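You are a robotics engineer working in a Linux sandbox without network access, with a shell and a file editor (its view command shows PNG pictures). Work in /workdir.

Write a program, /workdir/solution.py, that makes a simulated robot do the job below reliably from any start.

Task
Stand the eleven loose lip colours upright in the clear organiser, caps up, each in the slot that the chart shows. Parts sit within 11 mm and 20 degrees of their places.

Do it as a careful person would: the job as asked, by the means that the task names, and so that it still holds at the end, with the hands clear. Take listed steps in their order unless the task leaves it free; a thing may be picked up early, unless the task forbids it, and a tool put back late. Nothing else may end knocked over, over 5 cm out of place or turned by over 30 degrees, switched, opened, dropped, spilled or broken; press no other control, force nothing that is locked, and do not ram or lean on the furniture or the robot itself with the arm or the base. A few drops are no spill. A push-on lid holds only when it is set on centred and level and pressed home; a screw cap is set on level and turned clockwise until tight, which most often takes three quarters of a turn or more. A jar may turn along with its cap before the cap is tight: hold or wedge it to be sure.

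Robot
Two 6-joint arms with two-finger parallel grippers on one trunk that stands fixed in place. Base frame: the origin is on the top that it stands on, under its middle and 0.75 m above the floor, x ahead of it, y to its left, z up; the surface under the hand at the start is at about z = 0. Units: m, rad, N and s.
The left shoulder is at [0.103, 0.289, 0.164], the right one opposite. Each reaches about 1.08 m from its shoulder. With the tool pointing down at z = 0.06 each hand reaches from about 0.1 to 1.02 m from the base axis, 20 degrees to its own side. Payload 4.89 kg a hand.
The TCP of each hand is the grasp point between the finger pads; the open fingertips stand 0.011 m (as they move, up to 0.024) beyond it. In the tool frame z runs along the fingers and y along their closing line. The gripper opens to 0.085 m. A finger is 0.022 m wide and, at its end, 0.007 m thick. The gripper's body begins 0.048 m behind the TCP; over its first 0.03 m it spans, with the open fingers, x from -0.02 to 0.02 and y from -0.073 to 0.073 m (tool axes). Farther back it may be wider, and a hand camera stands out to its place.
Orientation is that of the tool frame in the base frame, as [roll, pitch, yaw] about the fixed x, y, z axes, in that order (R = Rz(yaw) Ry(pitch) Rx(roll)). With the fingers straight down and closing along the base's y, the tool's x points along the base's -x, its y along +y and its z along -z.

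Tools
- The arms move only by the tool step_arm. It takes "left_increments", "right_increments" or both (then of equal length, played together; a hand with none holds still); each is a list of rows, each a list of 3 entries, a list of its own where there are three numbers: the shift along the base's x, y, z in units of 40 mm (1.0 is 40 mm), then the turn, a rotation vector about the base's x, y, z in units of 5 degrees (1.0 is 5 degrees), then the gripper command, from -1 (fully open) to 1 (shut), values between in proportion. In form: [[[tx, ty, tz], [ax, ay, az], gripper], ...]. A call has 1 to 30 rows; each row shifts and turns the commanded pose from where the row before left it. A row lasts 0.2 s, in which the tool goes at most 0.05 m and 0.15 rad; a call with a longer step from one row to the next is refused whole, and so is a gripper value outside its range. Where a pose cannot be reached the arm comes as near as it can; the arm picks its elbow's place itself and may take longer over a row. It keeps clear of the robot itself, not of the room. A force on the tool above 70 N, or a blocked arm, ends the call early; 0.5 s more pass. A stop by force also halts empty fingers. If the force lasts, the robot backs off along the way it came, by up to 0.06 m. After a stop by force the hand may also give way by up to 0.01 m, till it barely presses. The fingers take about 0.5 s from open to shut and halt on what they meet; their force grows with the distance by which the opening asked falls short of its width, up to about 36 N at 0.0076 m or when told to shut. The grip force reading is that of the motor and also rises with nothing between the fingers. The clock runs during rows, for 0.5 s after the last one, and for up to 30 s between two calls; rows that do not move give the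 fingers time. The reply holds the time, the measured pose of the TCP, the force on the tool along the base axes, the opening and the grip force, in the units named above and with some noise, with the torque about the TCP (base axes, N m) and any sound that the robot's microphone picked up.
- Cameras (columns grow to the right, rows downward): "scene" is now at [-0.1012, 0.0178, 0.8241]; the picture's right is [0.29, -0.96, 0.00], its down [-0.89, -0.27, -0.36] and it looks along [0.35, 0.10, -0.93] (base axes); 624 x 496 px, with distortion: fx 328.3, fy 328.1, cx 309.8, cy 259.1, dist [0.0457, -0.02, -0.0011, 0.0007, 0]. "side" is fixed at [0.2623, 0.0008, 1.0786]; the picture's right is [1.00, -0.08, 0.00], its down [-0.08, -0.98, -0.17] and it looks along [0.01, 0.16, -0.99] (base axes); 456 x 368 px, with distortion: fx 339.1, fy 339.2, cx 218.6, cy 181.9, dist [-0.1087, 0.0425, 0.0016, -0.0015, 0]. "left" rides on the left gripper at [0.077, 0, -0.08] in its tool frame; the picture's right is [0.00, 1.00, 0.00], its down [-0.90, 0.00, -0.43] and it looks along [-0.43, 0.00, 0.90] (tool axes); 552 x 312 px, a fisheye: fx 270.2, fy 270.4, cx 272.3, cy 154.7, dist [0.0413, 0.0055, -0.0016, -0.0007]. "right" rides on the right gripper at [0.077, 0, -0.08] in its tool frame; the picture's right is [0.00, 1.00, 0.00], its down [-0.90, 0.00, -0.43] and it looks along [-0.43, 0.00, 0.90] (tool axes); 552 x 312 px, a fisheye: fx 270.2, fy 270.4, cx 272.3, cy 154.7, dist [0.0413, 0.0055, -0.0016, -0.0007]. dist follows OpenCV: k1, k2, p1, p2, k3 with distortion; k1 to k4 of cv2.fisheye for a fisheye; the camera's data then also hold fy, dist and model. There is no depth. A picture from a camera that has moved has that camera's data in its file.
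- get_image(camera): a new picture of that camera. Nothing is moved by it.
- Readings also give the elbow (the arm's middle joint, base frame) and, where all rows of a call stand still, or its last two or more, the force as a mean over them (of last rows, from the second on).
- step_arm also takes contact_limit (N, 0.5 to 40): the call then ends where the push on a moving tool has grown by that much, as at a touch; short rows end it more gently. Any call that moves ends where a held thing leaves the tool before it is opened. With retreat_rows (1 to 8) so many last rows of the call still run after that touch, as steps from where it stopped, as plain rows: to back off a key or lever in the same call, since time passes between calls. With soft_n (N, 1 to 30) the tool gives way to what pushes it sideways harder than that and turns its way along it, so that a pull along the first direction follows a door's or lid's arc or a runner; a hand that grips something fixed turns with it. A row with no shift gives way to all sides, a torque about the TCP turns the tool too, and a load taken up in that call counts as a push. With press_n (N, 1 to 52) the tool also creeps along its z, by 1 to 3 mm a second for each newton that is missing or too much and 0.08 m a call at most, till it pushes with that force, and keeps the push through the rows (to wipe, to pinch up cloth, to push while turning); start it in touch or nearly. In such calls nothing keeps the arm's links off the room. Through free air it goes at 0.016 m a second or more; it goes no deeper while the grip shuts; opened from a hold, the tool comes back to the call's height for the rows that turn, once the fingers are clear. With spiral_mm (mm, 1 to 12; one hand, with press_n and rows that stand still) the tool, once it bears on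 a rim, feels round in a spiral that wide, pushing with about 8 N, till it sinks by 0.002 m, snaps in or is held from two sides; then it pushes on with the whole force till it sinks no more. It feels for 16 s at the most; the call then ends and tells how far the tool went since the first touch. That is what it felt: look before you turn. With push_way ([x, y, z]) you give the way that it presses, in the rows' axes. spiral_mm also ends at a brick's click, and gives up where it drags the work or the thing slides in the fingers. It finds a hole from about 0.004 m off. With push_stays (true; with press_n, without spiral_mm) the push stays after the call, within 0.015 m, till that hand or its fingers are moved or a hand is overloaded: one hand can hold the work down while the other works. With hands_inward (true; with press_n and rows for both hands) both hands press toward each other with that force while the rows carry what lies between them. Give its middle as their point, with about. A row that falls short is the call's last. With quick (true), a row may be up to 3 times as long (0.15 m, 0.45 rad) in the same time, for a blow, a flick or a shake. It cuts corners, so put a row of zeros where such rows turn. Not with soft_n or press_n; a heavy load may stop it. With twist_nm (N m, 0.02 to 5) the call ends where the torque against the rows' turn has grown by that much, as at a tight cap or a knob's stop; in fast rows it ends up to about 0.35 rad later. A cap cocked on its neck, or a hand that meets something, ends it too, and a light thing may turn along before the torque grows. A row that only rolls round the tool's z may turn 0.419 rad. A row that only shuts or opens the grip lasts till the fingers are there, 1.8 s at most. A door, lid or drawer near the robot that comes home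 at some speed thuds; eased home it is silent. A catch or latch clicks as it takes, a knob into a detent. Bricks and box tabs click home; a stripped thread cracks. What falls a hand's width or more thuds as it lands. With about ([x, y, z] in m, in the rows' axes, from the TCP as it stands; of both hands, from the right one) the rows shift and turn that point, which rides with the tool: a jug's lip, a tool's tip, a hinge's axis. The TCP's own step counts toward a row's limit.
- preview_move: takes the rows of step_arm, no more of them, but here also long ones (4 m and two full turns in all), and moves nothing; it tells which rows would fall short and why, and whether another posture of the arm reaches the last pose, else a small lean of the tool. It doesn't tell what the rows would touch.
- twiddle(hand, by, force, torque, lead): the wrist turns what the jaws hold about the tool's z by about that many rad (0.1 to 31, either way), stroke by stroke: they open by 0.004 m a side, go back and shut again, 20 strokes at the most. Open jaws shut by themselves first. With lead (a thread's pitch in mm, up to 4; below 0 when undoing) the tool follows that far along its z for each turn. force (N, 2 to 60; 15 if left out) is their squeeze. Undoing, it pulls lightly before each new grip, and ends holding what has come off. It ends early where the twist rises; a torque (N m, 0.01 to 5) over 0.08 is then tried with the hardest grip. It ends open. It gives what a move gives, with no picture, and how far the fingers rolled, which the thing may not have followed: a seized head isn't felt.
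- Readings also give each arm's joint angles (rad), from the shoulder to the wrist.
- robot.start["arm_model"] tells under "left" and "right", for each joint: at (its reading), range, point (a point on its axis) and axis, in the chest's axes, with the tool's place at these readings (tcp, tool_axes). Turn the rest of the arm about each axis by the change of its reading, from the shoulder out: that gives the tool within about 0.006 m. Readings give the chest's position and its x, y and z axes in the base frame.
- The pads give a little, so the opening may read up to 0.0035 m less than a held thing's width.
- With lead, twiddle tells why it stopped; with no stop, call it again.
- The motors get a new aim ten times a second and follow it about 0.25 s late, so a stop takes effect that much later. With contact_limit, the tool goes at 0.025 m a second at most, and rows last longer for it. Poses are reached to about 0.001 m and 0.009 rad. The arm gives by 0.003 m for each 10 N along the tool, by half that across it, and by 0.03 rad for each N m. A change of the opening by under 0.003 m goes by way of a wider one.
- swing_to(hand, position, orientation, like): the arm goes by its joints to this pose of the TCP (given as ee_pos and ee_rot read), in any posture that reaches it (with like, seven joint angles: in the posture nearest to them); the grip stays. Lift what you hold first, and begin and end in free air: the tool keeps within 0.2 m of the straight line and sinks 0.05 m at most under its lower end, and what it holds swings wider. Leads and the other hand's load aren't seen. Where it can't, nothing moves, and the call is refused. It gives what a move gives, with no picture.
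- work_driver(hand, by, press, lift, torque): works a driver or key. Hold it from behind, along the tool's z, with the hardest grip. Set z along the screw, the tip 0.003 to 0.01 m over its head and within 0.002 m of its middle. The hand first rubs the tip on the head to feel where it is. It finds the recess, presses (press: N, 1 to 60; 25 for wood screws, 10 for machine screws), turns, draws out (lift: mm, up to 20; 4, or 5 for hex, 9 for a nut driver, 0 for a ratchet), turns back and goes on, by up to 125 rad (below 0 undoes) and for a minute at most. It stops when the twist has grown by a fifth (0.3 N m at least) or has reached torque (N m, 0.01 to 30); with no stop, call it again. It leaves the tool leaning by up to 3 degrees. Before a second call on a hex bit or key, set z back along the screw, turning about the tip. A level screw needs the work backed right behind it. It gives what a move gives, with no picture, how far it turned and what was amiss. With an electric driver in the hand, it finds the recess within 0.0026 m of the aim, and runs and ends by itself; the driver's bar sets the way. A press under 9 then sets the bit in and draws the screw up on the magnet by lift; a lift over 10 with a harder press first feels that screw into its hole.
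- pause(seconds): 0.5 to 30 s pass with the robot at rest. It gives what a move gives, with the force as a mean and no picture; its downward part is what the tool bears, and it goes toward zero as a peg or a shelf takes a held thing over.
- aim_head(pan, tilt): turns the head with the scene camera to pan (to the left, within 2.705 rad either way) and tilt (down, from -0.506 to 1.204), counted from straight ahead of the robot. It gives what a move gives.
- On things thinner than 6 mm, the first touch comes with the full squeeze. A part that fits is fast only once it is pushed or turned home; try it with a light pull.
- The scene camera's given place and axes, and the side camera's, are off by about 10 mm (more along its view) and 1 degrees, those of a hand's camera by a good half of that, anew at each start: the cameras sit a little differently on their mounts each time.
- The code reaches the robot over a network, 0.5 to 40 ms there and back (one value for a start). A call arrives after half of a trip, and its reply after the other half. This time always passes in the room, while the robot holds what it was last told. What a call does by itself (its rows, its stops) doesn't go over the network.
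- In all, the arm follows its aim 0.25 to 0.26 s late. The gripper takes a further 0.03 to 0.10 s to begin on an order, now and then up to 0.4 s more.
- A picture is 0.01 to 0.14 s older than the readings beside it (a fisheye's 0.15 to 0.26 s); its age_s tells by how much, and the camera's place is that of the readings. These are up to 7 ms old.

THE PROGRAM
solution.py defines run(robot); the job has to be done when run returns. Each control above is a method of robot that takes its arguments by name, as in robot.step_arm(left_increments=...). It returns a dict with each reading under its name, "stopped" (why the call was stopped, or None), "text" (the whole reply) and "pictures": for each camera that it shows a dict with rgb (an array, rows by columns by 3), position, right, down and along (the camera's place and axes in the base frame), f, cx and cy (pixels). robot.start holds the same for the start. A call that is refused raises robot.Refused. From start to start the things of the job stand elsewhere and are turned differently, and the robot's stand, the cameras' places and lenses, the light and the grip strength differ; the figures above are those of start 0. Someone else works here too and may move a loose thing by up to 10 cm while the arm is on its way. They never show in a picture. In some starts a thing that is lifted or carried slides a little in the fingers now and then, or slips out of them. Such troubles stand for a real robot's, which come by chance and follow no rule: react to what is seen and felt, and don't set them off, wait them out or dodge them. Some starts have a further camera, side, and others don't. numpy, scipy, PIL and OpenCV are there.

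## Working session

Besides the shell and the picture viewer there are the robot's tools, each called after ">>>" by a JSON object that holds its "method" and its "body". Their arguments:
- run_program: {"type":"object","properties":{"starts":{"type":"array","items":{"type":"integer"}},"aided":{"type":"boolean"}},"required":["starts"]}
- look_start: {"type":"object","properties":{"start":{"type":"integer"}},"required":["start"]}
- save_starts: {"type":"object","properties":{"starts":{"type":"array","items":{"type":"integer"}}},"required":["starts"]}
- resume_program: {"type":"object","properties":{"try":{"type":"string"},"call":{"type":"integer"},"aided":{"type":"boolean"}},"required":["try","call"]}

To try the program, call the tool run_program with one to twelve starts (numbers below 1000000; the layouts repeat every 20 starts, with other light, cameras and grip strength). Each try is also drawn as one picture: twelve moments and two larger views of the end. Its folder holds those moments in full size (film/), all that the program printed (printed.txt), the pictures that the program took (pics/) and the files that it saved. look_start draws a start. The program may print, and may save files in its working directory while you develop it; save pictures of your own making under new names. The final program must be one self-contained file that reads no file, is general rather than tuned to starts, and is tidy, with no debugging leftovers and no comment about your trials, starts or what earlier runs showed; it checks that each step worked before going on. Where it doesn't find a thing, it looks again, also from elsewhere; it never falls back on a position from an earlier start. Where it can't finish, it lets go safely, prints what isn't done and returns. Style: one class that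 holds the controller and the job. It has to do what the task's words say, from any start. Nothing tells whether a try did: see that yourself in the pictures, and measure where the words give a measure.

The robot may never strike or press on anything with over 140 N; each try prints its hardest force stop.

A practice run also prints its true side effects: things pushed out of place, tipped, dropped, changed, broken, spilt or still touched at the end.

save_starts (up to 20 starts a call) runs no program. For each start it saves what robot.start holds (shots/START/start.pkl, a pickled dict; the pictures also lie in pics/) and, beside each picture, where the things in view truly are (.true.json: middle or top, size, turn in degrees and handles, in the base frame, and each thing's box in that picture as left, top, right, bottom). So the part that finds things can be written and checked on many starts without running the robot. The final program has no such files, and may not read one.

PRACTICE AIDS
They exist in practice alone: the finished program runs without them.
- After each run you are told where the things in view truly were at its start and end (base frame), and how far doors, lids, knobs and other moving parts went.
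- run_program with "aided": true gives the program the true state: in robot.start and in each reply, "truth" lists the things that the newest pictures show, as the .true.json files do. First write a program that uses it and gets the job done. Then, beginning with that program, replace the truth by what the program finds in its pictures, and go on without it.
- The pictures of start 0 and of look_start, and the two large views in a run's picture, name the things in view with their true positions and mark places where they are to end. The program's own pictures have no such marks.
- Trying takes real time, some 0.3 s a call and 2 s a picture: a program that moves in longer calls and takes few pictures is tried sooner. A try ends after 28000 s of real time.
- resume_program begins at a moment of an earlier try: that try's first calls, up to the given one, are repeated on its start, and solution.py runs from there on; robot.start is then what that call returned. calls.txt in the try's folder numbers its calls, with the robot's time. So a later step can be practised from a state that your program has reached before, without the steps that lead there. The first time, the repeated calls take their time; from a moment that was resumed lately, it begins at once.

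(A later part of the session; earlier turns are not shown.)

```bash
cd /workdir && cat dev/hbase.py && cat dev/hdata.py && cat dev/v2.py
```

```text
# ======================= DEBUG HARNESS =======================
import pickle, time
TRUE={'red and white lipstick':('red and white lipstick',30),'black lipstick':('black lipstick',28),'yellow gloss':('yellow lip gloss',58),'pale pink gloss':('blush pink lip gloss',60),'lilac gloss':('lilac lip gloss',72),'grey gloss':('grey lip gloss',44),'rose gloss':('rose lip gloss',70),'mauve gloss':('spare mauve lip gloss',73),'coral gloss':('coral lip gloss',69),'nude gloss':('slim nude lip gloss',84),'cherry gloss':('spare cherry lip gloss',73)}
def true_rod(T,name):
    n,bl=TRUE[name]; t=T.get(n)
    if t is None: return None
    w=T.get(n+' wand') or T.get(n+' cap'); c=np.array(t['centre']); tl=np.radians(t['tilt'])
    if t['tilt']>=85: u=heading(t['yaw']-90.)
    elif t['tilt']<=1: u=UP
    elif w is not None:
        d=unit(np.array(w['centre'])-c); u=unit(d*[1,1,0])*np.sin(tl)+UP*np.cos(tl)
    else: u=heading(t['yaw']-90.)*np.sin(tl)+UP*np.cos(tl)
    return c-u*bl/2e3,u
class Spy:
    def __init__(s,robot): s.r=robot; s.start=robot.start; s.Refused=robot.Refused; s.T={}; s.fresh={}; s.last=None; s.log=open('log.txt','w',buffering=1); s.np=0
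    def __getattr__(s,k):
        f=getattr(s.r,k)
        def g(**a):
            r=f(**a); s.last=r
            if k=='get_image':
                s.fresh={t['name']:t for t in r.get('truth',[])}; s.T.update(s.fresh)
            if k=='preview_move':
                s.np+=1
                if 'short' in r['text']: print('   preview',r['text'][:150],file=s.log)
            elif r.get('stopped') or 'heard' in r['text']: print('   stop',(r.get('stopped') or '')[:110],[l for l in r['text'].split('\n') if 'heard' in l],file=s.log)
            return r
        return g
class Debug(LipColourJob):
    def __init__(s,robot):
        super().__init__(Spy(robot)); s.n=0; s.tag='x'; s.t0=time.time()
    def say(s,*a): print('%6.1f %4.0f'%(s.readings['clock'],time.time()-s.t0),*a,file=s.robot.log)
    def look(s):
        v=super().look(); s.n+=1; import sys
        who=[sys._getframe(i).f_code.co_name for i in (1,2)]; who=who[1] if who[0]=='look_at' else who[0]
        r=dict(s.robot.last); r['state']={k:x for k,x in s.readings.items() if k not in('pictures','text','truth','arm_model')}
        r['job']=dict(mount=s.mount,organiser=s.organiser,chart=s.chart,tint=s.desk_tint,tubes={t.name:(t.foot,t.axis,t.placed,t.slot) for t in s.tubes},held=s.held and (s.held.tube.name,s.held.foot,s.held.axis))
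        pickle.dump(r,open(f'{s.n:03d}_{s.tag}_{who}.pkl','wb')); s.say('look',s.n,who,np.round(s.pose(),3).tolist()); return v
    def fit_organiser(s,views):
        r=super().fit_organiser(views); s.say('organiser %.2f'%r[0],np.round(r[1],4),np.round(r[2][:3]*1e3,1),np.round(np.degrees(r[2][3:]),2)); return r
    def find_chart(s,view):
        r=super().find_chart(view); s.say('chart %.2f'%r[0],np.round(r[1],4),s.robot.T.get('lip colour chart',{}).get('centre')); return r
def run(robot):
    j=Debug(robot); j.clear_the_view(); V=j.first_survey(); j.locate_organiser(V); j.read_chart()
    j.tag='c2'; j.travel(np.r_[j.organiser[:2]+[.02,.13],.33,0,48]); j.find_chart(j.look())
    j.tag='zone'; j.look_at(np.r_[j.organiser[:2]+[.03,.22],0],0,-5,.3)
    j.set_opening(.03)
    for t in j.tubes:
        r=true_rod(j.robot.T,t.name)
        if r: t.foot,t.axis=r
    j.headroom=0
    for t in sorted([t for t in j.tubes if t.foot is not None],key=lambda t:-t.foot[1]):
        j.tag=t.name.split()[0]; c=t.foot+t.axis*t.length/2
        if t.axis[2]>.5:
            got=0
            for yaw in (-40,40,0,80,-80,110):
                got+=j.look_at(c,yaw,45,.19) is not None
                if got==2: break
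        else:
            for tilt in (0,-20,-40):
                if j.look_at(c,bearing(-t.axis),tilt,.19): break
    j.say('previews',j.robot.np)
from v1 import *
# diameter, length, seam; bands: from, to, core width (mm), brightness, red, blue relative to the desk
CAT={
'redwhite':(20,73,28,[(0,28,20,-.45,.65,-.05),(28,73,20,.1,0,0)]),
'black':(19,69,26,[(0,69,19,-1.8,0,.03)]),
'yellow':(22,82,50,[(8.5,49,15.5,-.04,.15,-.38),(51,79,15.5,0,.14,-.35)]),
'blush':(18,80,50,[(5,50,14,.12,.09,.02),(50,73,12,.05,.06,.035)]),
'lilac':(18,95,63.5,[(2,20,15,-.15,.07,.06),(20,95.5,17.5,-.12,.06,.21)]),
'grey':(17,97,34,[(12,26,6,-.5,.24,-.03),(26,34,16.5,-.55,.68,-.1),(34,97,17,-.07,.01,.04)]),
'rose':(13,95,61.5,[(1,32,13,-.7,.73,-.02),(32,61.5,13,-.42,.44,0),(61.5,95.5,13,-.18,.14,-.04)]),
'mauve':(15,101,64,[(7.5,64,11.5,-.24,.22,.055),(64,101,15,.09,.025,-.05)]),
'coral':(14,98,59.5,[(7.5,59.5,11.5,-.22,.44,-.05),(59.5,98,14,-.3,.09,-.12)]),
'nude':(13,118,75.5,[(-.5,75.5,13,-.05,.22,-.075),(75.5,118.5,13,-.04,.21,-.09)]),
'cherry':(15,101,64,[(7.5,64,11.5,-.35,.47,.015),(64,101,15,.12,.02,-.045)]),
}
def unit(x): return x/(np.linalg.norm(x,axis=-1,keepdims=True)+1e-12)
def make(name):
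    d,l,seam,bands=CAT[name]; B=np.array(bands,float); B[:,:3]/=1e3
    return NS(name=name,r=d/2e3,l=l/1e3,seam=seam/1e3,bands=B)
K={n:make(n) for n in CAT}
def likeness(tone,want,loose=1):
    sig=(.03+.17*np.hypot(want[...,1],want[...,2])+.03*np.maximum(-want[...,0]-1,0)*2)*loose
    d=tone-want
    return np.exp(-.5*((d[...,0]/((.3+.15*abs(want[...,0]))*loose))**2+(d[...,1]**2+d[...,2]**2)/sig**2))
def contrast(d):
    x=np.sqrt((d[...,0]/.2)**2+(d[...,1]**2+d[...,2]**2)/.06**2)
    return x/(x+.7)
class Q(P4):
    def match(s,v,k,foot,axis,gap):
        """foot, axis: N x 3. Returns score and weight"""
        to=s.eye(v)[0]-(foot+axis*k.l/2); dist=np.linalg.norm(to,axis=1); facing=(to*axis).sum(1)/dist
        n=unit(to-axis*(facing*dist)[:,None]); side=np.cross(axis,n)
        def look(S,T,H):
            P=foot[:,None]+np.stack([S,T,H],-1)@np.stack([axis,side,n],1) if np.ndim(H)==1 else None
            uv=s.project(v,P); return s.sample(v.tone,uv),s.sample(v.valid,uv)
        logs=0; wsum=0; seen=0; N=len(foot)
        for a,b,w,*want in k.bands:
            m=int(np.clip((b-a)/(4*gap),2,9)); S=a+(b-a)*(np.arange(m)+.5)/m; r=w/2; g=min(gap,r*.6)
            T=np.array([-r-g,-r+g,0,r-g,r+g]); H=np.sqrt(np.maximum(r*r-T*T,0))*.7
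            t,ok=look(np.repeat(S,5),np.tile(T,m),np.tile(H,m)); t=t.reshape(N,m,5,3); ok=ok.reshape(N,m,5)[:,:,1:4].min(2)
            col=likeness(t[:,:,1:4].mean(2),np.array(want))
            e=np.sqrt(contrast(t[:,:,0]-t[:,:,1])*contrast(t[:,:,4]-t[:,:,3]))
            sc=((col*(.25+.75*e))*ok).sum(1)/(ok.sum(1)+1e-6); wt=ok.mean(1)*np.sqrt(b-a)
            logs=logs+wt*np.log(sc+.02); wsum=wsum+wt; seen=seen+ok.mean(1)*(b-a)
        seen=seen/(k.bands[:,1]-k.bands[:,0]).sum()
        # ends and joints
        B=k.bands; S=np.r_[B[:,0],B[-1,1]]; r=np.r_[B[:,2],B[-1,2]]/2; st=gap/np.maximum(np.sqrt(1-facing**2),.3)
        H=np.tile(r*.7,(N,1)); H[:,0]*=np.where(facing<0,-1,1); H[:,-1]*=np.where(facing>0,-1,1)
        SS=S[None,:,None,None]+st[:,None,None,None]*np.array([-1,1])[:,None]; TT=r[None,:,None,None]*np.array([-.45,0,.45])
        P=foot[:,None,None,None]+SS[...,None]*axis[:,None,None,None]+TT[...,None]*side[:,None,None,None]+H[:,:,None,None,None]*n[:,None,None,None]
        uv=s.project(v,P.reshape(N,-1,3)); t=s.sample(v.tone,uv).reshape(N,-1,2,3,3).mean(3); ok=s.sample(v.valid,uv).reshape(N,-1,6).min(2)
        step=np.diff(np.vstack([[0,0,0],B[:,3:],[0,0,0]]),axis=0); wt=contrast(step)**2; wt[[0,-1]]=np.maximum(wt[[0,-1]],.15)
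        d=t[:,:,1]-t[:,:,0]; sc=np.array([.3,1,1])**2; agree=(d*step*sc).sum(2)/(step*step*sc+1e-6).sum(1); agree=np.clip(agree,0,None); agree=agree/(agree+.5)*1.5
        ends=np.minimum((agree*wt*ok).sum(1)+.5*(wt*(1-ok)).sum(1),wt.sum())/wt.sum()
        score=np.exp(logs/(wsum+1e-9))*(.5+.5*ends)
        weight=np.clip((seen-.45)/.45,0,1)*np.clip((np.sqrt(1-facing**2)-.15)/.35,0,1)*(.2/dist)**2
        return score,weight
    def rate(s,views,k,foot,axis,gap):
        tot=0; wt=1e-9
        for v in views:
            a,w=s.match(v,k,foot,axis,gap); tot=tot+a*w; wt=wt+w
        return tot/np.maximum(wt,.15)
    def rod(s,k,x,standing):
        if standing: return np.c_[x[:,:2],np.zeros(len(x))],np.tile(UP,(len(x),1))
        u=heading(x[:,2]/.04); return np.c_[x[:,:2],np.full(len(x),k.r)]-u*k.l/2,u
    def polish(s,views,k,x,standing,steps):
        D=np.array([[0,0,0],[1,0,0],[-1,0,0],[0,1,0],[0,-1,0],[0,0,1],[0,0,-1],[0,1,1],[0,-1,1],[0,1,-1],[0,-1,-1],[2,0,0],[-2,0,0],[4,0,0],[-4,0,0]],float)
        if standing: D=np.array([[i,j,0] for i in (0,-1,1,-2,2) for j in (0,-1,1,-2,2)],float)
        for step in steps:
            for _ in range(6):
                a=x[2]/.04; X=x+step*D@np.array([[np.cos(a),np.sin(a),0],[-np.sin(a),np.cos(a),0],[0,0,1]])
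                sc=s.rate(views,k,*s.rod(k,X,standing),max(.001,step*1.2)); x=X[sc.argmax()]
                if sc.argmax()==0: break
        return sc.max(),x
    def rays(s,v,uv):
        q=cv2.fisheye.undistortPoints(uv[None].astype(float),np.array([[v.focal[0],0,v.centre[0]],[0,v.focal[1],v.centre[1]],[0,0,1]]),np.array(v.dist,float))[0]
        c,A=s.eye(v); return c,unit(np.c_[q,np.ones(len(q))]@A.T)
    def candidates(s,views,k,inside):
        key=k.bands[np.argmax(np.hypot(k.bands[:,4],k.bands[:,5])+np.maximum(-k.bands[:,3]-1,0))]; rough=[]
        for v in views:
            m=cv2.GaussianBlur((likeness(v.tone,key[3:])*v.valid).astype(np.float32),(0,0),2.5)
            i,j=np.nonzero((m==cv2.dilate(m,np.ones((15,15))))&(m>.2))
            if not len(i): continue
            c,d=s.rays(v,np.c_[j,i]); keep=(d[:,2]<-.3)&inside(c+d*((.02-c[2])/d[:,2])[:,None])
            for ray in d[keep][np.argsort(-m[i,j][keep])[:12]]:
                S=np.arange(key[0]+.002,key[1],.005); p=c+ray*(k.r-c[2])/ray[2]
                A,SS=[g.ravel() for g in np.meshgrid(np.radians(np.arange(0,360,6)),S)]
                lying=np.c_[(p+heading(A)*(k.l/2-SS)[:,None])[:,:2],A*.04]
                up=c+ray*((np.arange(key[0],key[1]+.004,.003)-c[2])/ray[2])[:,None]; up[:,2]=0
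                for X,standing in ((lying,False),(up,True)):
                    sc=s.rate(views if standing else [v],k,*s.rod(k,X,standing),.0025); rough.append((sc.max(),X[sc.argmax()],standing))
        out=[]; tried=[]
        for sc,x,standing in sorted(rough,key=lambda t:-t[0]):
            if len(tried)>=8 or sc<.08: break
            if any(st==standing and np.linalg.norm(x-y)<.008 for y,st in tried): continue
            tried.append((x,standing)); out.append((*s.polish(views,k,x,standing,(.002,.001)),standing))
        return sorted(out,key=lambda t:-t[0])
```

```bash
cd /workdir && sed -n 196,280p dev/main.py
```

```text
    def has(self, tube):
        return abs(self.readings["left_grip_width"] - 2 * tube.radius) < .0035

    def in_reach(self, path):
        rows = self.rows(path, .15, 40)
        if not rows:
            return True
        try:
            return "short" not in self.robot.preview_move(left_increments=rows)["text"]
        except self.robot.Refused:
            return False

    # ------------------------------------------------------------------ keeping clear

    @staticmethod
    def hand_boxes(opening):
        finger = FINGER_BOXES + [0, opening / 2, 0]
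        return np.concatenate([finger, np.sort(finger * [1, -1, 1], axis=1), BODY_BOXES])

    @staticmethod
    def tube_balls(foot, axis, radius, length, margin=0):
        """A tube as balls (x, y, z, radius): a string along its axis and a ring at either end."""
        string = foot + np.linspace(radius, length - radius, int(length / .005))[:, None] * axis
        across = unit(np.cross(axis, [.6, .5, .62]))
        ring = heading(np.arange(0, 360, 36)) @ [across, np.cross(axis, across), axis] * (radius - .002)
        rings = np.vstack([foot + .002 * axis + ring, foot + (length - .002) * axis + ring])
        return np.vstack([np.insert(string, 3, radius + margin, 1), np.insert(rings, 3, .002 + margin, 1)])

    def on_rim(self, row, column, organiser=None):
        """Points of the rim's plane, counted in slots from the front and from the left."""
        x, y, yaw, rise = self.organiser if organiser is None else organiser
        back, left = np.asarray(row)[..., None] * PITCH[0], (3 - np.asarray(column)[..., None]) * PITCH[1]
        return [x, y, FRONT_RIM + rise] + back * (heading(yaw) + RIM_RISE * UP) + left * heading(yaw + 90)

    def slot_floor(self, slot):
        return np.r_[self.on_rim(slot[0] + .5, slot[1] + .5)[:2], SLOT_FLOORS[slot[0]]]

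    def fixed_balls(self):
        """The organiser, the tubes in its back rows, and the clutter at both ends of the desk."""
        grid = np.array([(i, j) for i in range(13) for j in range(19) if i % 3 == 0 or j % 3 == 0]) / 3
        rim = self.on_rim(*grid.T)
        wall = rim[(grid[:, 0] == 0) | (grid[:, 1] % 6 == 0)] * [1, 1, .5]
        balls = [np.insert(np.vstack([rim, wall]), 3, .002, 1)]
        for (row, top), column in product(BACK_ROW_TOPS.items(), range(6)):
            foot = self.on_rim(row + .5, column + .5)
            balls.append(self.tube_balls(foot, UP, .009, top - foot[2], .002))
        x, y = self.organiser[:2]
        balls.append([(x + ahead, y + .44 + left, 0, .03)
                      for ahead, left in product(np.arange(-.12, .16, .025), (0, .04, .08))])
        balls.append([(x + ahead, y - .43, .06, .07) for ahead in np.arange(-.04, .2, .04)])
        return np.vstack(balls)

    def obstacles(self, but=None):
        balls = [self.fixed_balls()]
        for tube in self.tubes:
            if tube.foot is not None and tube is not but and not (self.held and tube is self.held.tube):
                margin = 0 if tube.placed else .004 if tube.axis[2] > .5 else .001
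                balls.append(self.tube_balls(tube.foot, tube.axis, tube.radius, tube.length, margin))
        return np.vstack(balls)

    def wrist(self, places, axes):
        """Centres of balls that cover the wrist's links, and the direction that the arm points in."""
        centre = places - WRIST_BACK * axes[:, :, 2]
        span = np.linalg.norm((centre - self.base)[:, :2], axis=1)
        pointing = bearing(centre - self.base) + np.degrees(np.arcsin(np.minimum(WRIST_SIDE / span, 1)))
        side = heading(pointing + 90)
        link = WRIST_LINK * unit(np.cross(side, axes[:, :, 2]))
        return np.stack([centre + k * link + j * WRIST_SIDE * side
                         for k, j in ((0, 0), (.5, 0), (1.2, 0), (1, .5), (1, 1))], 1), pointing

    def clearance(self, poses, opening, balls, held=None):
        """For each pose, how far the hand, the wrist and a held tube stay from the balls and the chart."""
        places, axes = poses[:, :3], tool_axes(poses[:, 3], poses[:, 4])
        boxes = self.hand_boxes(opening)
        gaps = np.full(len(poses), .03)
        local = (balls[None, :, :3] - places[:, None]) @ axes
        for low, high in boxes:
            pose, ball = np.nonzero(np.abs(local[..., 2] - (low[2] + high[2]) / 2)
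                                    < (high[2] - low[2]) / 2 + balls[:, 3] + .03)
            outside = np.maximum(low - local[pose, ball], local[pose, ball] - high)
            distance = np.linalg.norm(np.maximum(outside, 0), axis=1) + np.minimum(outside.max(1), 0)
            np.minimum.at(gaps, pose, distance - balls[ball, 3])
        centres, pointing = self.wrist(places, axes)
        radii = np.full(centres.shape[1], WRIST_RADIUS)
        if held:
```

```bash
cd /workdir && cat aid1.py base1.py; cat t2.py; cat mont.py; ls runs/014_start16; grep -v preview runs/014_start16/log.txt
```

```text
import numpy as np, pickle, time
from scipy.spatial.transform import Rotation as Rot
DOWN=np.diag([-1.,1.,-1.])
def ori(yaw,tilt): return Rot.from_euler('ZY',[yaw,-tilt],degrees=True).as_matrix()@DOWN
# name: truth name, dia, length, bottle length, row, col
IT={'redwhite':('red and white lipstick',20,73,30,0,5),'yellow':('yellow lip gloss',22,82,58,0,2),'blush':('blush pink lip gloss',18,80,60,0,1),'black':('black lipstick',19,69,28,0,0),
'lilac':('lilac lip gloss',18,95,72,1,5),'grey':('grey lip gloss',17,97,44,1,4),'rose':('rose lip gloss',13,94.5,70,1,3),'mauve':('spare mauve lip gloss',15,100,73,1,2),'coral':('coral lip gloss',14,100,69,1,1),'nude':('slim nude lip gloss',13,117,84,1,0),'cherry':('spare cherry lip gloss',15,100,73,0,4)}
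CORNER=np.array([-0.011,0,0.0243])
class Lost(Exception): pass
class X:
    def __init__(s,robot):
        s.r=robot; s.st=dict(robot.start); s.g={'left':-1,'right':-1}; s.n=0; s.a={'left':np.zeros(2),'right':np.zeros(2)}; s.T={}; s.upd(robot.start)
    def upd(s,r):
        s.st.update(r)
        for t in r.get('truth',[]): s.T[t['name']]=t
        if 'sound' in r['text'] or 'heard' in r['text']: print('SOUND',[l for l in r['text'].split('\n') if 'sound' in l or 'heard' in l])
        return r
    def pose(s,h):
        return np.array(s.st[h+'_ee_pos']),Rot.from_euler('xyz',s.st[h+'_ee_rot']).as_matrix()
    def rows(s,h,way,v=0.04,w=0.13):
        p0,R0=s.pose(h); a0=s.a[h]; rows=[]
        for p,yaw,tilt in way:
            a=np.array([yaw,tilt],float); p=np.array(p,float)
            n=int(max(1,np.ceil(np.linalg.norm(p-p0)/v),np.ceil(np.radians(np.linalg.norm(a-a0))/w)))
            for k in range(1,n+1):
                R=ori(*(a0+(a-a0)*k/n))
                rows.append([((p-p0)/n/0.04).tolist(),(Rot.from_matrix(R@R0.T).as_rotvec(degrees=True)/5).tolist(),s.g[h]]); R0=R
            p0=p;a0=a
        return rows
    def can(s,h,way):
        rows=s.rows(h,way,0.15,0.5); t=time.time()
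        r=s.r.preview_move(**{h+'_increments':rows}); print('can',h,len(rows),r['text'][:200],'%.1f'%(time.time()-t),list(r))
        return 'short' not in r['text']
    def go(s,h,way,v=0.04,w=0.13,**k):
        rows=s.rows(h,way,v,w); t=time.time()
        for i in range(0,len(rows),30):
            r=s.upd(s.r.step_arm(**{h+'_increments':rows[i:i+30]},**k))
            if r['stopped']: break
        p1,R1=s.pose(h); p,yaw,tilt=way[-1]; s.a[h]=np.array([yaw,tilt],float)
        print('go',h,np.round(p,4),round(yaw),tilt,'err',np.round((p1-p)*1000,1),np.round(Rot.from_matrix(R1@ori(yaw,tilt).T).as_rotvec(degrees=True),1),'F',s.st[h+'_contact_force'],'w',s.st[h+'_grip_width'],'t %.1f'%(time.time()-t),(r['stopped'] or '')[:90])
        if r['stopped'] and 'left the tool' in r['stopped']:
            s.sync(h); raise Lost(h)
        if np.linalg.norm(Rot.from_matrix(R1@ori(yaw,tilt).T).as_rotvec())>.02: s.sync(h)
        return r
    def sync(s,h):
        e=Rot.from_matrix(s.pose(h)[1]@DOWN).as_euler('ZYX',degrees=True); s.a[h]=np.array([e[0],-e[1]])
    def shift(s,h,d,v=0.04,**k):
        d=np.array(d,float); n=int(max(1,np.ceil(np.linalg.norm(d)/v)))
        r=s.upd(s.r.step_arm(**{h+'_increments':[[(d/n/0.04).tolist(),[0,0,0],s.g[h]]]*n},**k))
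        print('shift',np.round(d*1e3,1),s.st[h+'_ee_pos'],'F',s.st[h+'_contact_force'],'w',s.st[h+'_grip_width'],(r['stopped'] or '')[:90])
        if r['stopped'] and 'left the tool' in r['stopped']: raise Lost(h)
        return r
    def grip(s,h,w,n=1):
        g0=s.g[h]; s.g[h]=g=float(np.clip(1-2*w/0.085,-1,1))
        r=s.upd(s.r.step_arm(**{h+'_increments':[[[0,0,0],[0,0,0],g0+(g-g0)*k/n] for k in range(1,n+1)]}))
        print('grip',h,w,s.st[h+'_grip_width'],s.st[h+'_finger_force'],s.st[h+'_contact_force'],r['stopped'])
    def pic(s,c,name):
        r=s.upd(s.r.get_image(camera=c)); s.n+=1
        r['state']={k:v for k,v in s.st.items() if k not in('pictures','text','truth')}
        pickle.dump(r,open(f'{s.n:03d}_{name}.pkl','wb'))
    def item(s,n):
        t=s.T[IT[n][0]]; a=np.radians(t['yaw']-90); u=np.array([np.cos(a),np.sin(a),0]) if t['tilt']>45 else np.array([0,0,1.])
        return np.array(t['centre'])-u*IT[n][3]/2e3,u
    def tell(s,n,tag):
        print('TRUTH',tag,n,[(t['centre'],t.get('yaw'),t.get('tilt'),t.get('foot_top_z')) for k,t in s.T.items() if k.startswith(IT[n][0])],s.st['clock'])
        for h in s.g:
            if s.g[h]==1:
                P,R=s.pose(h); print('INHAND',tag,n,s.st[h+'_grip_width'],[np.round(R.T@(np.array(t['centre'])-P)*1e3,1).tolist() for k,t in s.T.items() if k.startswith(IT[n][0])])
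def park(h):
    k=1 if h=='left' else -1
    return [([.36,.42*k,.36],0,0),([.27,.68*k,.33],30*k,0),([.06,.75*k,.30],60*k,0),([-.15,.71*k,.30],90*k,0),([-.38,.70*k,.30],90*k,0)]
def run(robot):
    x=X(robot); L='left'; Z=np.array([0,0,1.])
    for h in('right','left'):
        p=x.pose(h)[0]; x.go(h,[([0.36,p[1],0.40],0,0)]+(park(h) if h=='right' else []))
    x.go(L,[([0.26,0.12,0.27],0,-15)]); x.pic(L,'survey')
    x.go(L,[([0.26,-0.15,0.27],0,-15)]); x.pic(L,'survey')
    off=np.zeros(3)
    for n,c in [('pink rosette',(.427,-.074)),('dark teal',(.427,-.047)),('plum',(.427,-.022)),('beige square',(.427,0)),('black-capped terracotta',(.402,-.081)),('pink pearl',(.402,-.105)),('brick-red',(.428,-.13))]:
        if n+' lip gloss wand' in x.T: off[:2]=np.round((np.array(x.T[n+' lip gloss wand']['centre'][:2])-c)/.05)*.05
    print('off',off)
    O=np.array([.3363,-.0651,0])+off; RO=Rot.from_euler('z',.0095).as_matrix()
    for yaw,tilt,d in [(0,-10,0.25),(0,35,0.21),(-45,20,0.22),(35,15,0.22)]:
        R=ori(yaw,tilt); x.go(L,[(O+[.04,0,.03]-d*(R@np.array([-0.43,0,0.903]))-R@np.array([0.077,0,-0.08]),yaw,tilt)]); x.pic(L,'org')
    x.go(L,[(O+[0,0.2,0.30],0,30)]); x.pic(L,'chart')
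    S=O+[0.05,0.19,0]
    def one(n):
        tn,d,l,bl,row,col=IT[n]
        d/=1e3;l/=1e3; r=d/2
        x.grip(L,d+0.012)
        b,u=x.item(n); x.tell(n,'start')
        if u[2]<.5:
            h=L
            for tr in range(2):
                b,u=x.item(n); yaw=(np.degrees(np.arctan2(u[1],u[0]))%360)-180; c=b+u*l/2; c[2]=0
                way=[([*x.pose(h)[0][:2],0.18],*x.a[h]),(c+Z*.18,yaw,0),(c+Z*.11,yaw,0)]
                if tr==0 and not x.can(h,way+[(c+Z*.026,yaw,0)]):
                    x.go(L,[way[0],([.33,.1,.3],0,0)]+park(L)); h='right'; x.go(h,park(h)[::-1]); x.grip(h,d+.012)
                    way=[([.3,-.2,.36],0,0),(c+Z*.18,yaw,0),(c+Z*.11,yaw,0)]; x.can(h,way+[(c+Z*.026,yaw,0)])
                x.go(h,way); x.pic(h,n+'_hover')
                if np.linalg.norm(x.item(n)[0]-b)<.003: break
                print('MOVED')
            x.go(h,[(c+Z*.05,yaw,0)]); x.go(h,[(c+Z*.026,yaw,0)],v=.006,contact_limit=4)
            x.grip(h,0); x.go(h,[(c+Z*.115,yaw,0)]); x.tell(n,'lifted') if x.pic(h,n+'_lift') is None else 0
            x.go(h,[([min(c[0],O[0]-.1),c[1],.115],yaw,0),([O[0]-.1,S[1],.115],-45,0),(S+Z*.115,-105,0),(S+Z*.04,-105,0)])
            x.pic(h,n+'_carried'); x.tell(n,'carried')
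            x.go(h,[(S+Z*.02,-105,0)],v=.004,contact_limit=2); x.grip(h,d+.012)
            if h!=L:
                x.go(h,[(S+Z*.2,-105,0),([.3,-.1,.33],0,0)]+park(h)); x.go(L,park(L)[::-1]+[(S+Z*.15,0,0)])
                x.go(L,[(S+[0.008,.03,.07],75,-45)])
            else: x.go(L,[(S+Z*.08,-105,0),(S+[-.03,0,.1],0,0),(S+[0.008,.03,.07],75,-45)])
            x.pic(L,n+'_stage'); x.tell(n,'staged')
            b,u=x.item(n); yaw=np.degrees(np.arctan2(u[1],u[0])); R=ori(yaw,-45)
            c=b+u*(l-.008); c[2]=max(.0007,r-.007); p=c-R@CORNER
            x.go(L,[(p+Z*.02,yaw,-45)]); x.shift(L,p-x.pose(L)[0],v=.005,contact_limit=3)
            x.grip(L,0); x.pic(L,n+'_grip'); x.tell(n,'gripped')
            P,R=x.pose(L); bt=R.T@(x.item(n)[0]-P)
            x.go(L,[(p+Z*.04,yaw,-45),(S+[-.06,-.05,l+.04],0,45)]); x.pic(L,n+'_up'); x.tell(n,'upright')
        else:
            for yaw in ([-90,-60,90] if b[0]<.22 else [])+[-30,0,30,60,90,110]:
                R=ori(yaw,45); f=np.array([np.cos(np.radians(yaw)),np.sin(np.radians(yaw)),0]); p=b+Z*(l-.009)+f*.007-R@CORNER
                if x.can(L,[([*x.pose(L)[0][:2],0.2],*x.a[L]),(p+Z*.1-f*.03,yaw,45),(p-f*.03+Z*.02,yaw,45),(p,yaw,45)]): break
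            for tr in range(2):
                b,u=x.item(n); R=ori(yaw,45); f=np.array([np.cos(np.radians(yaw)),np.sin(np.radians(yaw)),0])
                p=b+Z*(l-.009)+f*.007-R@CORNER
                way=[([*x.pose(L)[0][:2],0.2],*x.a[L]),(p+Z*.1-f*.03,yaw,45),(p-f*.03+Z*.02,yaw,45)]
                x.go(L,way); x.pic(L,n+'_hover')
                if np.linalg.norm(x.item(n)[0]-b)<.003: break
                print('MOVED')
            x.go(L,[(p,yaw,45)],v=.01); x.grip(L,0); x.pic(L,n+'_grip'); x.tell(n,'gripped')
            P,R=x.pose(L); bt=R.T@(x.item(n)[0]-P)
            x.go(L,[(p+Z*.08,yaw,45),(O+[-.05,.1,.16],0,45)]); x.pic(L,n+'_up'); x.tell(n,'upright')
        yaw=-35; R=ori(yaw,45); f=np.array([np.cos(np.radians(yaw)),np.sin(np.radians(yaw)),0])
        slot=O+RO@np.array([(row+.5)*.02588,(2.5-col)*.02616,0]); rim=.0177+.461*.02588*(row+1)
        top=slot+Z*(rim+.006)-R@bt
        zz=max(top[2],x.pose(L)[0][2],(0.09 if row else 0.05)+(-R@bt)[2])
        way=[([O[0]-.05,min(top[1]+.04,.04),zz],yaw,45),([*top[:2],zz],yaw,45),(top,yaw,45)]; x.can(L,way)
        x.go(L,way); x.pic(L,n+'_over'); x.tell(n,'over')
        for k in range(4):
            P,R=x.pose(L); e=slot-(P+R@bt); e[2]=0
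            if np.linalg.norm(e)<.0005: break
            x.shift(L,e)
        x.shift(L,[0,0,-rim-.008],v=.004,contact_limit=2.5)
        P,R=x.pose(L); print('bottom',np.round((P+R@bt-slot)*1e3,1))
        x.grip(L,d+.004); 
        x.shift(L,-f*.02+Z*.02,v=.006); x.shift(L,-f*.02+Z*.02); x.pic(L,n+'_placed'); x.tell(n,'placed'); print('slot',slot)
    for n in IT:
        for k in range(3):
            try: one(n); break
            except Lost as e:
                h=e.args[0]; print('LOST',n,x.st['clock'],x.pose(h)[0]); x.g[h]=-1; p=x.pose(h)[0]
                x.go(h,[(p+Z*.08,*x.a[h]),([min(p[0],.3),np.clip(p[1],-.15,.1),.27],0,-15)])
                if h!=L: x.go(h,park(h)); x.go(L,park(L)[::-1]+[([.28,.1,.27],0,-15)])
                x.pic(L,'lost'); x.tell(n,'lost')
    x.go(L,[(O+[-.05,0,.2],0,30)]); x.grip(L,.085); x.pic(L,'end')
import numpy as np, pickle, time
from scipy.spatial.transform import Rotation as Rot
DOWN=np.diag([-1.,1.,-1.])
def ori(yaw,tilt): return Rot.from_euler('ZY',[yaw,-tilt],degrees=True).as_matrix()@DOWN
# name: truth name, dia, length, bottle length, row, col
IT={'redwhite':('red and white lipstick',20,73,30,0,5),'yellow':('yellow lip gloss',22,82,58,0,2),'blush':('blush pink lip gloss',18,80,60,0,1),'black':('black lipstick',19,69,28,0,0),
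'lilac':('lilac lip gloss',18,95,72,1,5),'grey':('grey lip gloss',17,97,44,1,4),'rose':('rose lip gloss',13,94.5,70,1,3),'mauve':('spare mauve lip gloss',15,100,73,1,2),'coral':('coral lip gloss',14,100,69,1,1),'nude':('slim nude lip gloss',13,117,84,1,0),'cherry':('spare cherry lip gloss',15,100,73,0,4)}
CORNER=np.array([-0.011,0,0.0243])
class Lost(Exception): pass
class X:
    def __init__(s,robot):
        s.r=robot; s.st=dict(robot.start); s.g={'left':-1,'right':-1}; s.n=0; s.a={'left':np.zeros(2),'right':np.zeros(2)}; s.T={}; s.upd(robot.start)
    def upd(s,r):
        s.st.update(r)
        for t in r.get('truth',[]): s.T[t['name']]=t
        if 'sound' in r['text'] or 'heard' in r['text']: print('SOUND',[l for l in r['text'].split('\n') if 'sound' in l or 'heard' in l])
        return r
    def pose(s,h):
        return np.array(s.st[h+'_ee_pos']),Rot.from_euler('xyz',s.st[h+'_ee_rot']).as_matrix()
    def rows(s,h,way,v=0.04,w=0.13):
        p0,R0=s.pose(h); a0=s.a[h]; rows=[]
        for p,yaw,tilt in way:
            a=np.array([yaw,tilt],float); p=np.array(p,float)
            n=int(max(1,np.ceil(np.linalg.norm(p-p0)/v),np.ceil(np.radians(np.linalg.norm(a-a0))/w)))
            for k in range(1,n+1):
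                R=ori(*(a0+(a-a0)*k/n))
                rows.append([((p-p0)/n/0.04).tolist(),(Rot.from_matrix(R@R0.T).as_rotvec(degrees=True)/5).tolist(),s.g[h]]); R0=R
            p0=p;a0=a
        return rows
    def can(s,h,way):
        rows=s.rows(h,way,0.15,0.5); t=time.time()
        r=s.r.preview_move(**{h+'_increments':rows}); print('can',h,len(rows),r['text'][:200],'%.1f'%(time.time()-t),list(r))
        return 'short' not in r['text']
    def go(s,h,way,v=0.04,w=0.13,**k):
        rows=s.rows(h,way,v,w); t=time.time()
        for i in range(0,len(rows),30):
            r=s.upd(s.r.step_arm(**{h+'_increments':rows[i:i+30]},**k))
            if r['stopped']: break
        p1,R1=s.pose(h); p,yaw,tilt=way[-1]; s.a[h]=np.array([yaw,tilt],float)
        print('go',h,np.round(p,4),round(yaw),tilt,'err',np.round((p1-p)*1000,1),np.round(Rot.from_matrix(R1@ori(yaw,tilt).T).as_rotvec(degrees=True),1),'F',s.st[h+'_contact_force'],'w',s.st[h+'_grip_width'],'t %.1f'%(time.time()-t),(r['stopped'] or '')[:90])
        if r['stopped'] and 'left the tool' in r['stopped']:
            s.sync(h); raise Lost(h)
        if np.linalg.norm(Rot.from_matrix(R1@ori(yaw,tilt).T).as_rotvec())>.02: s.sync(h)
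        return r
    def sync(s,h):
        e=Rot.from_matrix(s.pose(h)[1]@DOWN).as_euler('ZYX',degrees=True); s.a[h]=np.array([e[0],-e[1]])
    def shift(s,h,d,v=0.04,**k):
        d=np.array(d,float); n=int(max(1,np.ceil(np.linalg.norm(d)/v)))
        r=s.upd(s.r.step_arm(**{h+'_increments':[[(d/n/0.04).tolist(),[0,0,0],s.g[h]]]*n},**k))
        print('shift',np.round(d*1e3,1),s.st[h+'_ee_pos'],'F',s.st[h+'_contact_force'],'w',s.st[h+'_grip_width'],(r['stopped'] or '')[:90])
        if r['stopped'] and 'left the tool' in r['stopped']: raise Lost(h)
        return r
    def grip(s,h,w,n=1):
        g0=s.g[h]; s.g[h]=g=float(np.clip(1-2*w/0.085,-1,1))
        r=s.upd(s.r.step_arm(**{h+'_increments':[[[0,0,0],[0,0,0],g0+(g-g0)*k/n] for k in range(1,n+1)]}))
        print('grip',h,w,s.st[h+'_grip_width'],s.st[h+'_finger_force'],s.st[h+'_contact_force'],r['stopped'])
    def pic(s,c,name):
        r=s.upd(s.r.get_image(camera=c)); s.n+=1
        r['state']={k:v for k,v in s.st.items() if k not in('pictures','text','truth')}
        pickle.dump(r,open(f'{s.n:03d}_{name}.pkl','wb'))
    def item(s,n):
        t=s.T[IT[n][0]]; a=np.radians(t['yaw']-90); u=np.array([np.cos(a),np.sin(a),0]) if t['tilt']>45 else np.array([0,0,1.])
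        return np.array(t['centre'])-u*IT[n][3]/2e3,u
    def tell(s,n,tag):
        print('TRUTH',tag,n,[(t['centre'],t.get('yaw'),t.get('tilt'),t.get('foot_top_z')) for k,t in s.T.items() if k.startswith(IT[n][0])],s.st['clock'])
        for h in s.g:
            if s.g[h]==1:
                P,R=s.pose(h); print('INHAND',tag,n,s.st[h+'_grip_width'],[np.round(R.T@(np.array(t['centre'])-P)*1e3,1).tolist() for k,t in s.T.items() if k.startswith(IT[n][0])])
def park(h):
    k=1 if h=='left' else -1
    return [([.36,.42*k,.36],0,0),([.27,.68*k,.33],30*k,0),([.06,.75*k,.30],60*k,0),([-.15,.71*k,.30],90*k,0),([-.38,.70*k,.30],90*k,0)]
import sys,time; sys.path.insert(0,'dev')
from v2 import *
cal=pickle.load(open('tmp/cal.pk','rb')); d='runs/012_start7'
p=Q(); p.mount=cal[d][1]; V=[p.view(f) for f in sorted(glob.glob(d+'/*chart.pkl'))]
ims=[]
for lean in (68.3,):
  for v in V:
    yaw=np.radians(-2); f=heading(yaw); side=heading(yaw+np.pi/2); up=f*np.cos(np.radians(lean))+UP*np.sin(np.radians(lean))
    o=np.array([.542,.049,0])-f*.0675; a=(180-np.arange(720)/2)*1e-3; b=(380-np.arange(800)/2)*1e-3
    im=p.sample(v.rgb,p.project(v,o+a[None,:,None]*side+b[:,None,None]*up))[...,::-1].copy()
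    for k in range(0,381,20): cv2.line(im,(0,(380-k)*2),(14,(380-k)*2),(0,255,0),1); cv2.putText(im,str(k),(15,(380-k)*2+4),0,.35,(0,255,0))
    for k in range(-160,161,20): cv2.line(im,((180-k)*2,785),((180-k)*2,800),(0,255,0),1); cv2.putText(im,str(k),((180-k)*2-10,780),0,.35,(0,255,0))
    ims.append(im)
d='runs/009_start0'; p=Q(); p.mount=np.r_[1e-3,-3.9e-3,1.1e-3,np.radians([-.25,-.23,0])]; V=[p.view(f) for f in sorted(glob.glob(d+'/*survey.pkl'))]
X=np.arange(0,.62,.00155); Y=np.arange(.55,-.6,-.0008); G=np.dstack([*np.meshgrid(X,Y,indexing='ij'),np.zeros((len(X),len(Y)))])
im=np.where((Y>-.02)[None,:,None],*[p.sample(v.rgb,p.project(v,G)) for v in V])[::-1,:,::-1].copy()
for x in np.arange(0,.62,.1): cv2.line(im,(0,int(400-x/.00155)),(1440,int(400-x/.00155)),(0,255,255),1)
for y in np.arange(-.5,.55,.1): cv2.line(im,(int((.55-y)/.0008),0),(int((.55-y)/.0008),400),(0,255,255),1); cv2.putText(im,'%.1f'%y,(int((.55-y)/.0008),395),0,.4,(0,255,0))
cv2.imwrite('tmp/a.png',np.vstack([np.hstack(ims)[:,:im.shape[1]],np.clip(im*1.5,0,255).astype(np.uint8)]))
import sys,cv2,numpy as np,pickle
# mont.py out cols scale files...
out,cols,sc=sys.argv[1],int(sys.argv[2]),float(sys.argv[3])
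ims=[]
for f in sys.argv[4:]:
    if f.endswith('.pkl'):
        im=list(pickle.load(open(f,'rb'))['pictures'].values())[0]['rgb'][:,:,::-1].copy()
    else: im=cv2.imread(f)
    im=cv2.resize(im,None,fx=sc,fy=sc,interpolation=cv2.INTER_CUBIC if sc>=1 else cv2.INTER_AREA)
    cv2.putText(im,f.split('/')[-1][:-4],(4,14),0,0.5,(0,255,255),1)
    ims.append(im)
h=max(i.shape[0] for i in ims); w=max(i.shape[1] for i in ims)
ims=[cv2.copyMakeBorder(i,0,h-i.shape[0],0,w-i.shape[1],0) for i in ims]
while len(ims)%cols: ims.append(np.zeros_like(ims[0]))
cv2.imwrite(out,np.vstack([np.hstack(ims[k:k+cols]) for k in range(0,len(ims),cols)]))
001_x_first_survey.pkl
002_x_first_survey.pkl
003_x_first_survey.pkl
004_x_locate_organiser.pkl
005_x_locate_organiser.pkl
006_x_locate_organiser.pkl
007_x_locate_organiser.pkl
008_x_read_chart.pkl
009_c2_run.pkl
010_zone_run.pkl
011_red_run.pkl
012_red_run.pkl
013_yellow_run.pkl
014_rose_run.pkl
015_mauve_run.pkl
016_grey_run.pkl
017_black_run.pkl
018_black_run.pkl
019_cherry_run.pkl
020_nude_run.pkl
021_pale_run.pkl
022_coral_run.pkl
023_lilac_run.pkl
calls.txt
film
film.png
log.txt
pics
printed.txt
solution.py
  12.8   18 look 1 first_survey [0.279, 0.172, 0.228, 0.034, -12.204]
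  15.8   23 look 2 first_survey [0.281, -0.031, 0.231, -0.091, -12.204]
  18.4   29 look 3 first_survey [0.279, -0.234, 0.232, -0.091, -11.688]
  29.1   45 look 4 locate_organiser [0.373, -0.111, 0.188, -0.091, -5.386]
  33.9   52 look 5 locate_organiser [0.335, -0.077, 0.14, -49.709, 28.132]
  37.4   57 look 6 locate_organiser [0.295, -0.112, 0.128, 0.091, 41.883]
  40.9   62 look 7 locate_organiser [0.336, -0.149, 0.141, 49.881, 28.361]
  40.9   64 organiser 0.95 [ 0.3364 -0.1151  0.5067  0.    ] [ -0.9   3.1 -10.7] [-0.36 -0.15  0.26]
  47.1   70 look 8 read_chart [0.336, 0.072, 0.329, 0.023, 47.67]
  47.1   78 chart 0.49 [0.4641 0.099  2.     0.0095] None
  56.5   85 look 9 run [0.358, 0.016, 0.328, 0.023, 48.128]
  56.5   92 chart 0.51 [0.4616 0.047  2.     0.0113] None
  67.7  101 look 10 run [0.367, 0.107, 0.208, -0.206, -5.099]
  73.9  112 look 11 run [0.316, 0.21, 0.118, 40.313, 45.206]
  78.1  122 look 12 run [0.353, 0.194, 0.119, 80.019, 44.977]
  82.8  127 look 13 run [0.246, 0.209, 0.11, -1.237, -0.229]
  84.9  131 look 14 run [0.248, 0.173, 0.108, -0.034, 0.344]
  87.4  135 look 15 run [0.246, 0.081, 0.109, 12.868, -0.0]
  89.6  138 look 16 run [0.226, 0.021, 0.106, 6.222, -0.286]
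  93.5  144 look 17 run [0.239, 0.011, 0.116, -40.026, 45.206]
  97.8  149 look 18 run [0.239, -0.064, 0.117, 40.084, 44.805]
 101.7  154 look 19 run [0.274, -0.069, 0.108, -4.904, 0.115]
 104.0  158 look 20 run [0.257, -0.124, 0.107, -5.878, -0.0]
 106.3  162 look 21 run [0.282, -0.18, 0.108, -8.972, -0.0]
 108.6  167 look 22 run [0.283, -0.221, 0.108, -5.42, -0.0]
 110.9  171 look 23 run [0.275, -0.26, 0.108, 4.102, -0.0]
```

```bash
cd /workdir && grep preview runs/014_start16/log.txt | cut -c1-260 | head -30; sed -n 276,292p dev/main.py; python - <<'E'
import pickle
s=pickle.load(open('shots/0/start.pkl','rb'))
print(s.keys()); print(s['arm_model']['left'])
E
```

```text
   preview left hand would fall short: row 2, 3 (row 2: the arm would meet the robot's body; short by 0.021 m and 0.122 rad; no clear posture reaches the last po
   preview left hand would fall short: row 4, 5 (row 4: the arm would meet the robot's body; short by 0.048 m and 0.087 rad; no clear posture reaches the last po
   preview left hand would fall short: row 2, 3 (row 2: the arm would meet the robot's body; short by 0.035 m and 0.192 rad; no clear posture reaches the last po
   preview left hand would fall short: row 6, 7 (row 6: the arm would meet the robot's body; short by 0.05 m and 0.14 rad; no clear posture reaches the last pose
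   preview left hand would fall short: row 5, 6 (row 5: the arm would meet the robot's body; short by 0.043 m and 0.157 rad; no clear posture reaches the last po
   preview left hand would fall short: row 2, 3 (row 2: the arm would meet the robot's body; short by 0.039 m and 0.209 rad; no clear posture reaches the last po
   preview left hand would fall short: row 3, 4, 5 (row 3: the arm would meet the robot's body; short by 0.008 m and 0.017 rad; no clear posture reaches the last
   preview left hand would fall short: row 2, 3 (row 2: the arm would meet the robot's body; short by 0.049 m and 0.279 rad; no clear posture reaches the last po
   preview left hand would fall short: row 6, 7 (row 6: the arm would meet the robot's body; short by 0.071 m and 0.175 rad; no clear posture reaches the last po
   preview left hand would fall short: row 5, 6 (row 5: the arm would meet the robot's body; short by 0.062 m and 0.209 rad; no clear posture reaches the last po
   preview left hand would fall short: row 2, 3 (row 2: the arm can't take that pose from this posture; short by 0.062 m and 0.297 rad; no clear posture reaches 
   preview left hand would fall short: row 3, 4, 5 (row 3: the arm would meet the robot's body; short by 0.026 m and 0.035 rad; no clear posture reaches the last
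   preview left hand would fall short: row 2, 3 (row 2: the arm would meet the robot's body; short by 0.069 m and 0.349 rad; no clear posture reaches the last po
   preview left hand would fall short: row 6, 7 (row 6: the arm would meet the robot's body; short by 0.092 m and 0.227 rad; no clear posture reaches the last po
   preview left hand would fall short: row 5, 6 (row 5: the arm would meet the robot's body; short by 0.083 m and 0.244 rad; no clear posture reaches the last po
   preview left hand would fall short: row 3 (row 3: the arm would meet the robot's body; short by 0.02 m and 0.314 rad; another posture of the arm reaches the l
   preview left hand would fall short: row 3 (row 3: the arm would meet the robot's body; short by 0.032 m and 0.262 rad; another posture of the arm reaches the 
   preview left hand would fall short: row 3 (row 3: the arm would meet the robot's body; short by 0.034 m and 0.332 rad; another posture of the arm reaches the 
   preview left hand would fall short: row 7, 8 (row 7: the arm would meet the robot's body; short by 0.021 m and 0.035 rad; another posture of the arm reaches t
   preview left hand would fall short: row 5, 6 (row 5: the arm would meet the robot's body; short by 0.017 m and 0.052 rad; another posture of the arm reaches t
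   preview left hand would fall short: row 3 (row 3: the arm would meet the robot's body; short by 0.025 m and 0.297 rad; another posture of the arm reaches the 
   preview left hand would fall short: row 3 (row 3: the arm would meet the robot's body; short by 0.038 m and 0.244 rad; another posture of the arm reaches the 
   preview left hand would fall short: row 3 (row 3: the arm would meet the robot's body; short by 0.02 m and 0.314 rad; another posture of the arm reaches the l
   preview left hand would fall short: row 7, 8 (row 7: the arm would meet the robot's body; short by 0.015 m and 0.035 rad; another posture of the arm reaches t
   preview left hand would fall short: row 5, 6 (row 5: the arm would meet the robot's body; short by 0.013 m and 0.035 rad; another posture of the arm reaches t
   preview left hand would fall short: row 3 (row 3: the arm would meet the robot's body; short by 0.034 m and 0.279 rad; another posture of the arm reaches the 
   preview left hand would fall short: row 3 (row 3: the arm would meet the robot's body; short by 0.053 m and 0.227 rad; another posture of the arm reaches the 
   preview left hand would fall short: row 3 (row 3: the arm would meet the robot's body; short by 0.033 m and 0.279 rad; another posture of the arm reaches the 
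   preview left hand would fall short: row 8 (row 8: the arm would meet the robot's body; short by 0.059 m and 0.0 rad; another posture of the arm reaches the la
   preview left hand would fall short: row 6 (row 6: the arm would meet the robot's body; short by 0.059 m and 0.0 rad; another posture of the arm reaches the la
            distance = np.linalg.norm(np.maximum(outside, 0), axis=1) + np.minimum(outside.max(1), 0)
            np.minimum.at(gaps, pose, distance - balls[ball, 3])
        centres, pointing = self.wrist(places, axes)
        radii = np.full(centres.shape[1], WRIST_RADIUS)
        if held:
            own = self.tube_balls(held.foot, held.axis, held.tube.radius, held.tube.length)
            centres = np.hstack([centres, places[:, None] + own[:, :3] @ axes.transpose(0, 2, 1)])
            radii = np.r_[radii, own[:, 3]]
        apart = cdist(centres.reshape(-1, 3), balls[:, :3]) - balls[:, 3]
        gaps = np.minimum(gaps, (apart.min(1).reshape(len(poses), -1) - radii).min(1))
        corners = np.array([corner for box in boxes for corner in product(*box.T)])
        points = np.hstack([centres, places[:, None] + corners @ axes.transpose(0, 2, 1)])
        radii = np.r_[radii, np.zeros(len(corners))]
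        x, y, yaw = self.chart[:3] if self.chart is not None else self.organiser[:3] + [.125, 0, 0]
        facing = np.cos(np.radians(CHART_LEAN)) * UP - np.sin(np.radians(CHART_LEAN)) * heading(yaw)
        gaps = np.minimum(gaps, ((points - [x, y, 0]) @ facing - radii).min(1) - .008)
        gaps = np.minimum(gaps, (points[..., 2] - radii).min(1) - self.headroom)
dict_keys(['stopped', 'text', 'clock', 'left_ee_pos', 'left_ee_rot', 'left_contact_force', 'left_moment', 'left_grip_width', 'left_finger_force', 'left_joint angles', 'left_elbow', 'right_ee_pos', 'right_ee_rot', 'right_contact_force', 'right_moment', 'right_grip_width', 'right_finger_force', 'right_joint angles', 'right_elbow', 'chest position', 'chest axes', 'head pan, tilt', 'pictures', 'arm_model'])
{'at': [-0.31765, -0.11606, 0.0, 1.63782, 1.52175, 1.5708, -0.31782], 'range': [[-2.96706, 2.96706], [-1.65806, 1.95477], [0.0, 0.0], [0.03491, 2.86234], [-1.15192, 4.76475], [-2.96706, 2.96706], [-3.05433, 3.05433]], 'point': [[0.06, 0.42, 0.0], [0.1031, 0.2889, 0.0], [0.1031, 0.2889, 0.0], [0.0154, 0.398, 0.4222], [0.3873, 0.5203, 0.4414], [0.427, 0.3996, 0.4414], [0.522, 0.4309, 0.3414]], 'axis': [[0.0, 0.0, -1.0], [-0.3124, 0.9499, 0.0], [0.0, 0.0, 0.0], [-0.3124, 0.9499, 0.0], [0.3124, -0.9499, 0.0], [0.9499, 0.3124, 0.0001], [-0.0001, 0.0001, 1.0]], 'slides': [False, False, False, False, False, False, False], 'tcp': [0.522, 0.4309, 0.1994], 'tool_axes': [[-1.0, 0.0002, -0.0001], [0.0002, 1.0, -0.0001], [0.0001, -0.0001, -1.0]]}
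```

```bash
cd /workdir && python mont.py tmp/a.png 3 1 runs/014_start16/00[1-9]*.pkl runs/014_start16/01[0-2]*.pkl
```

```text
(no output)
```

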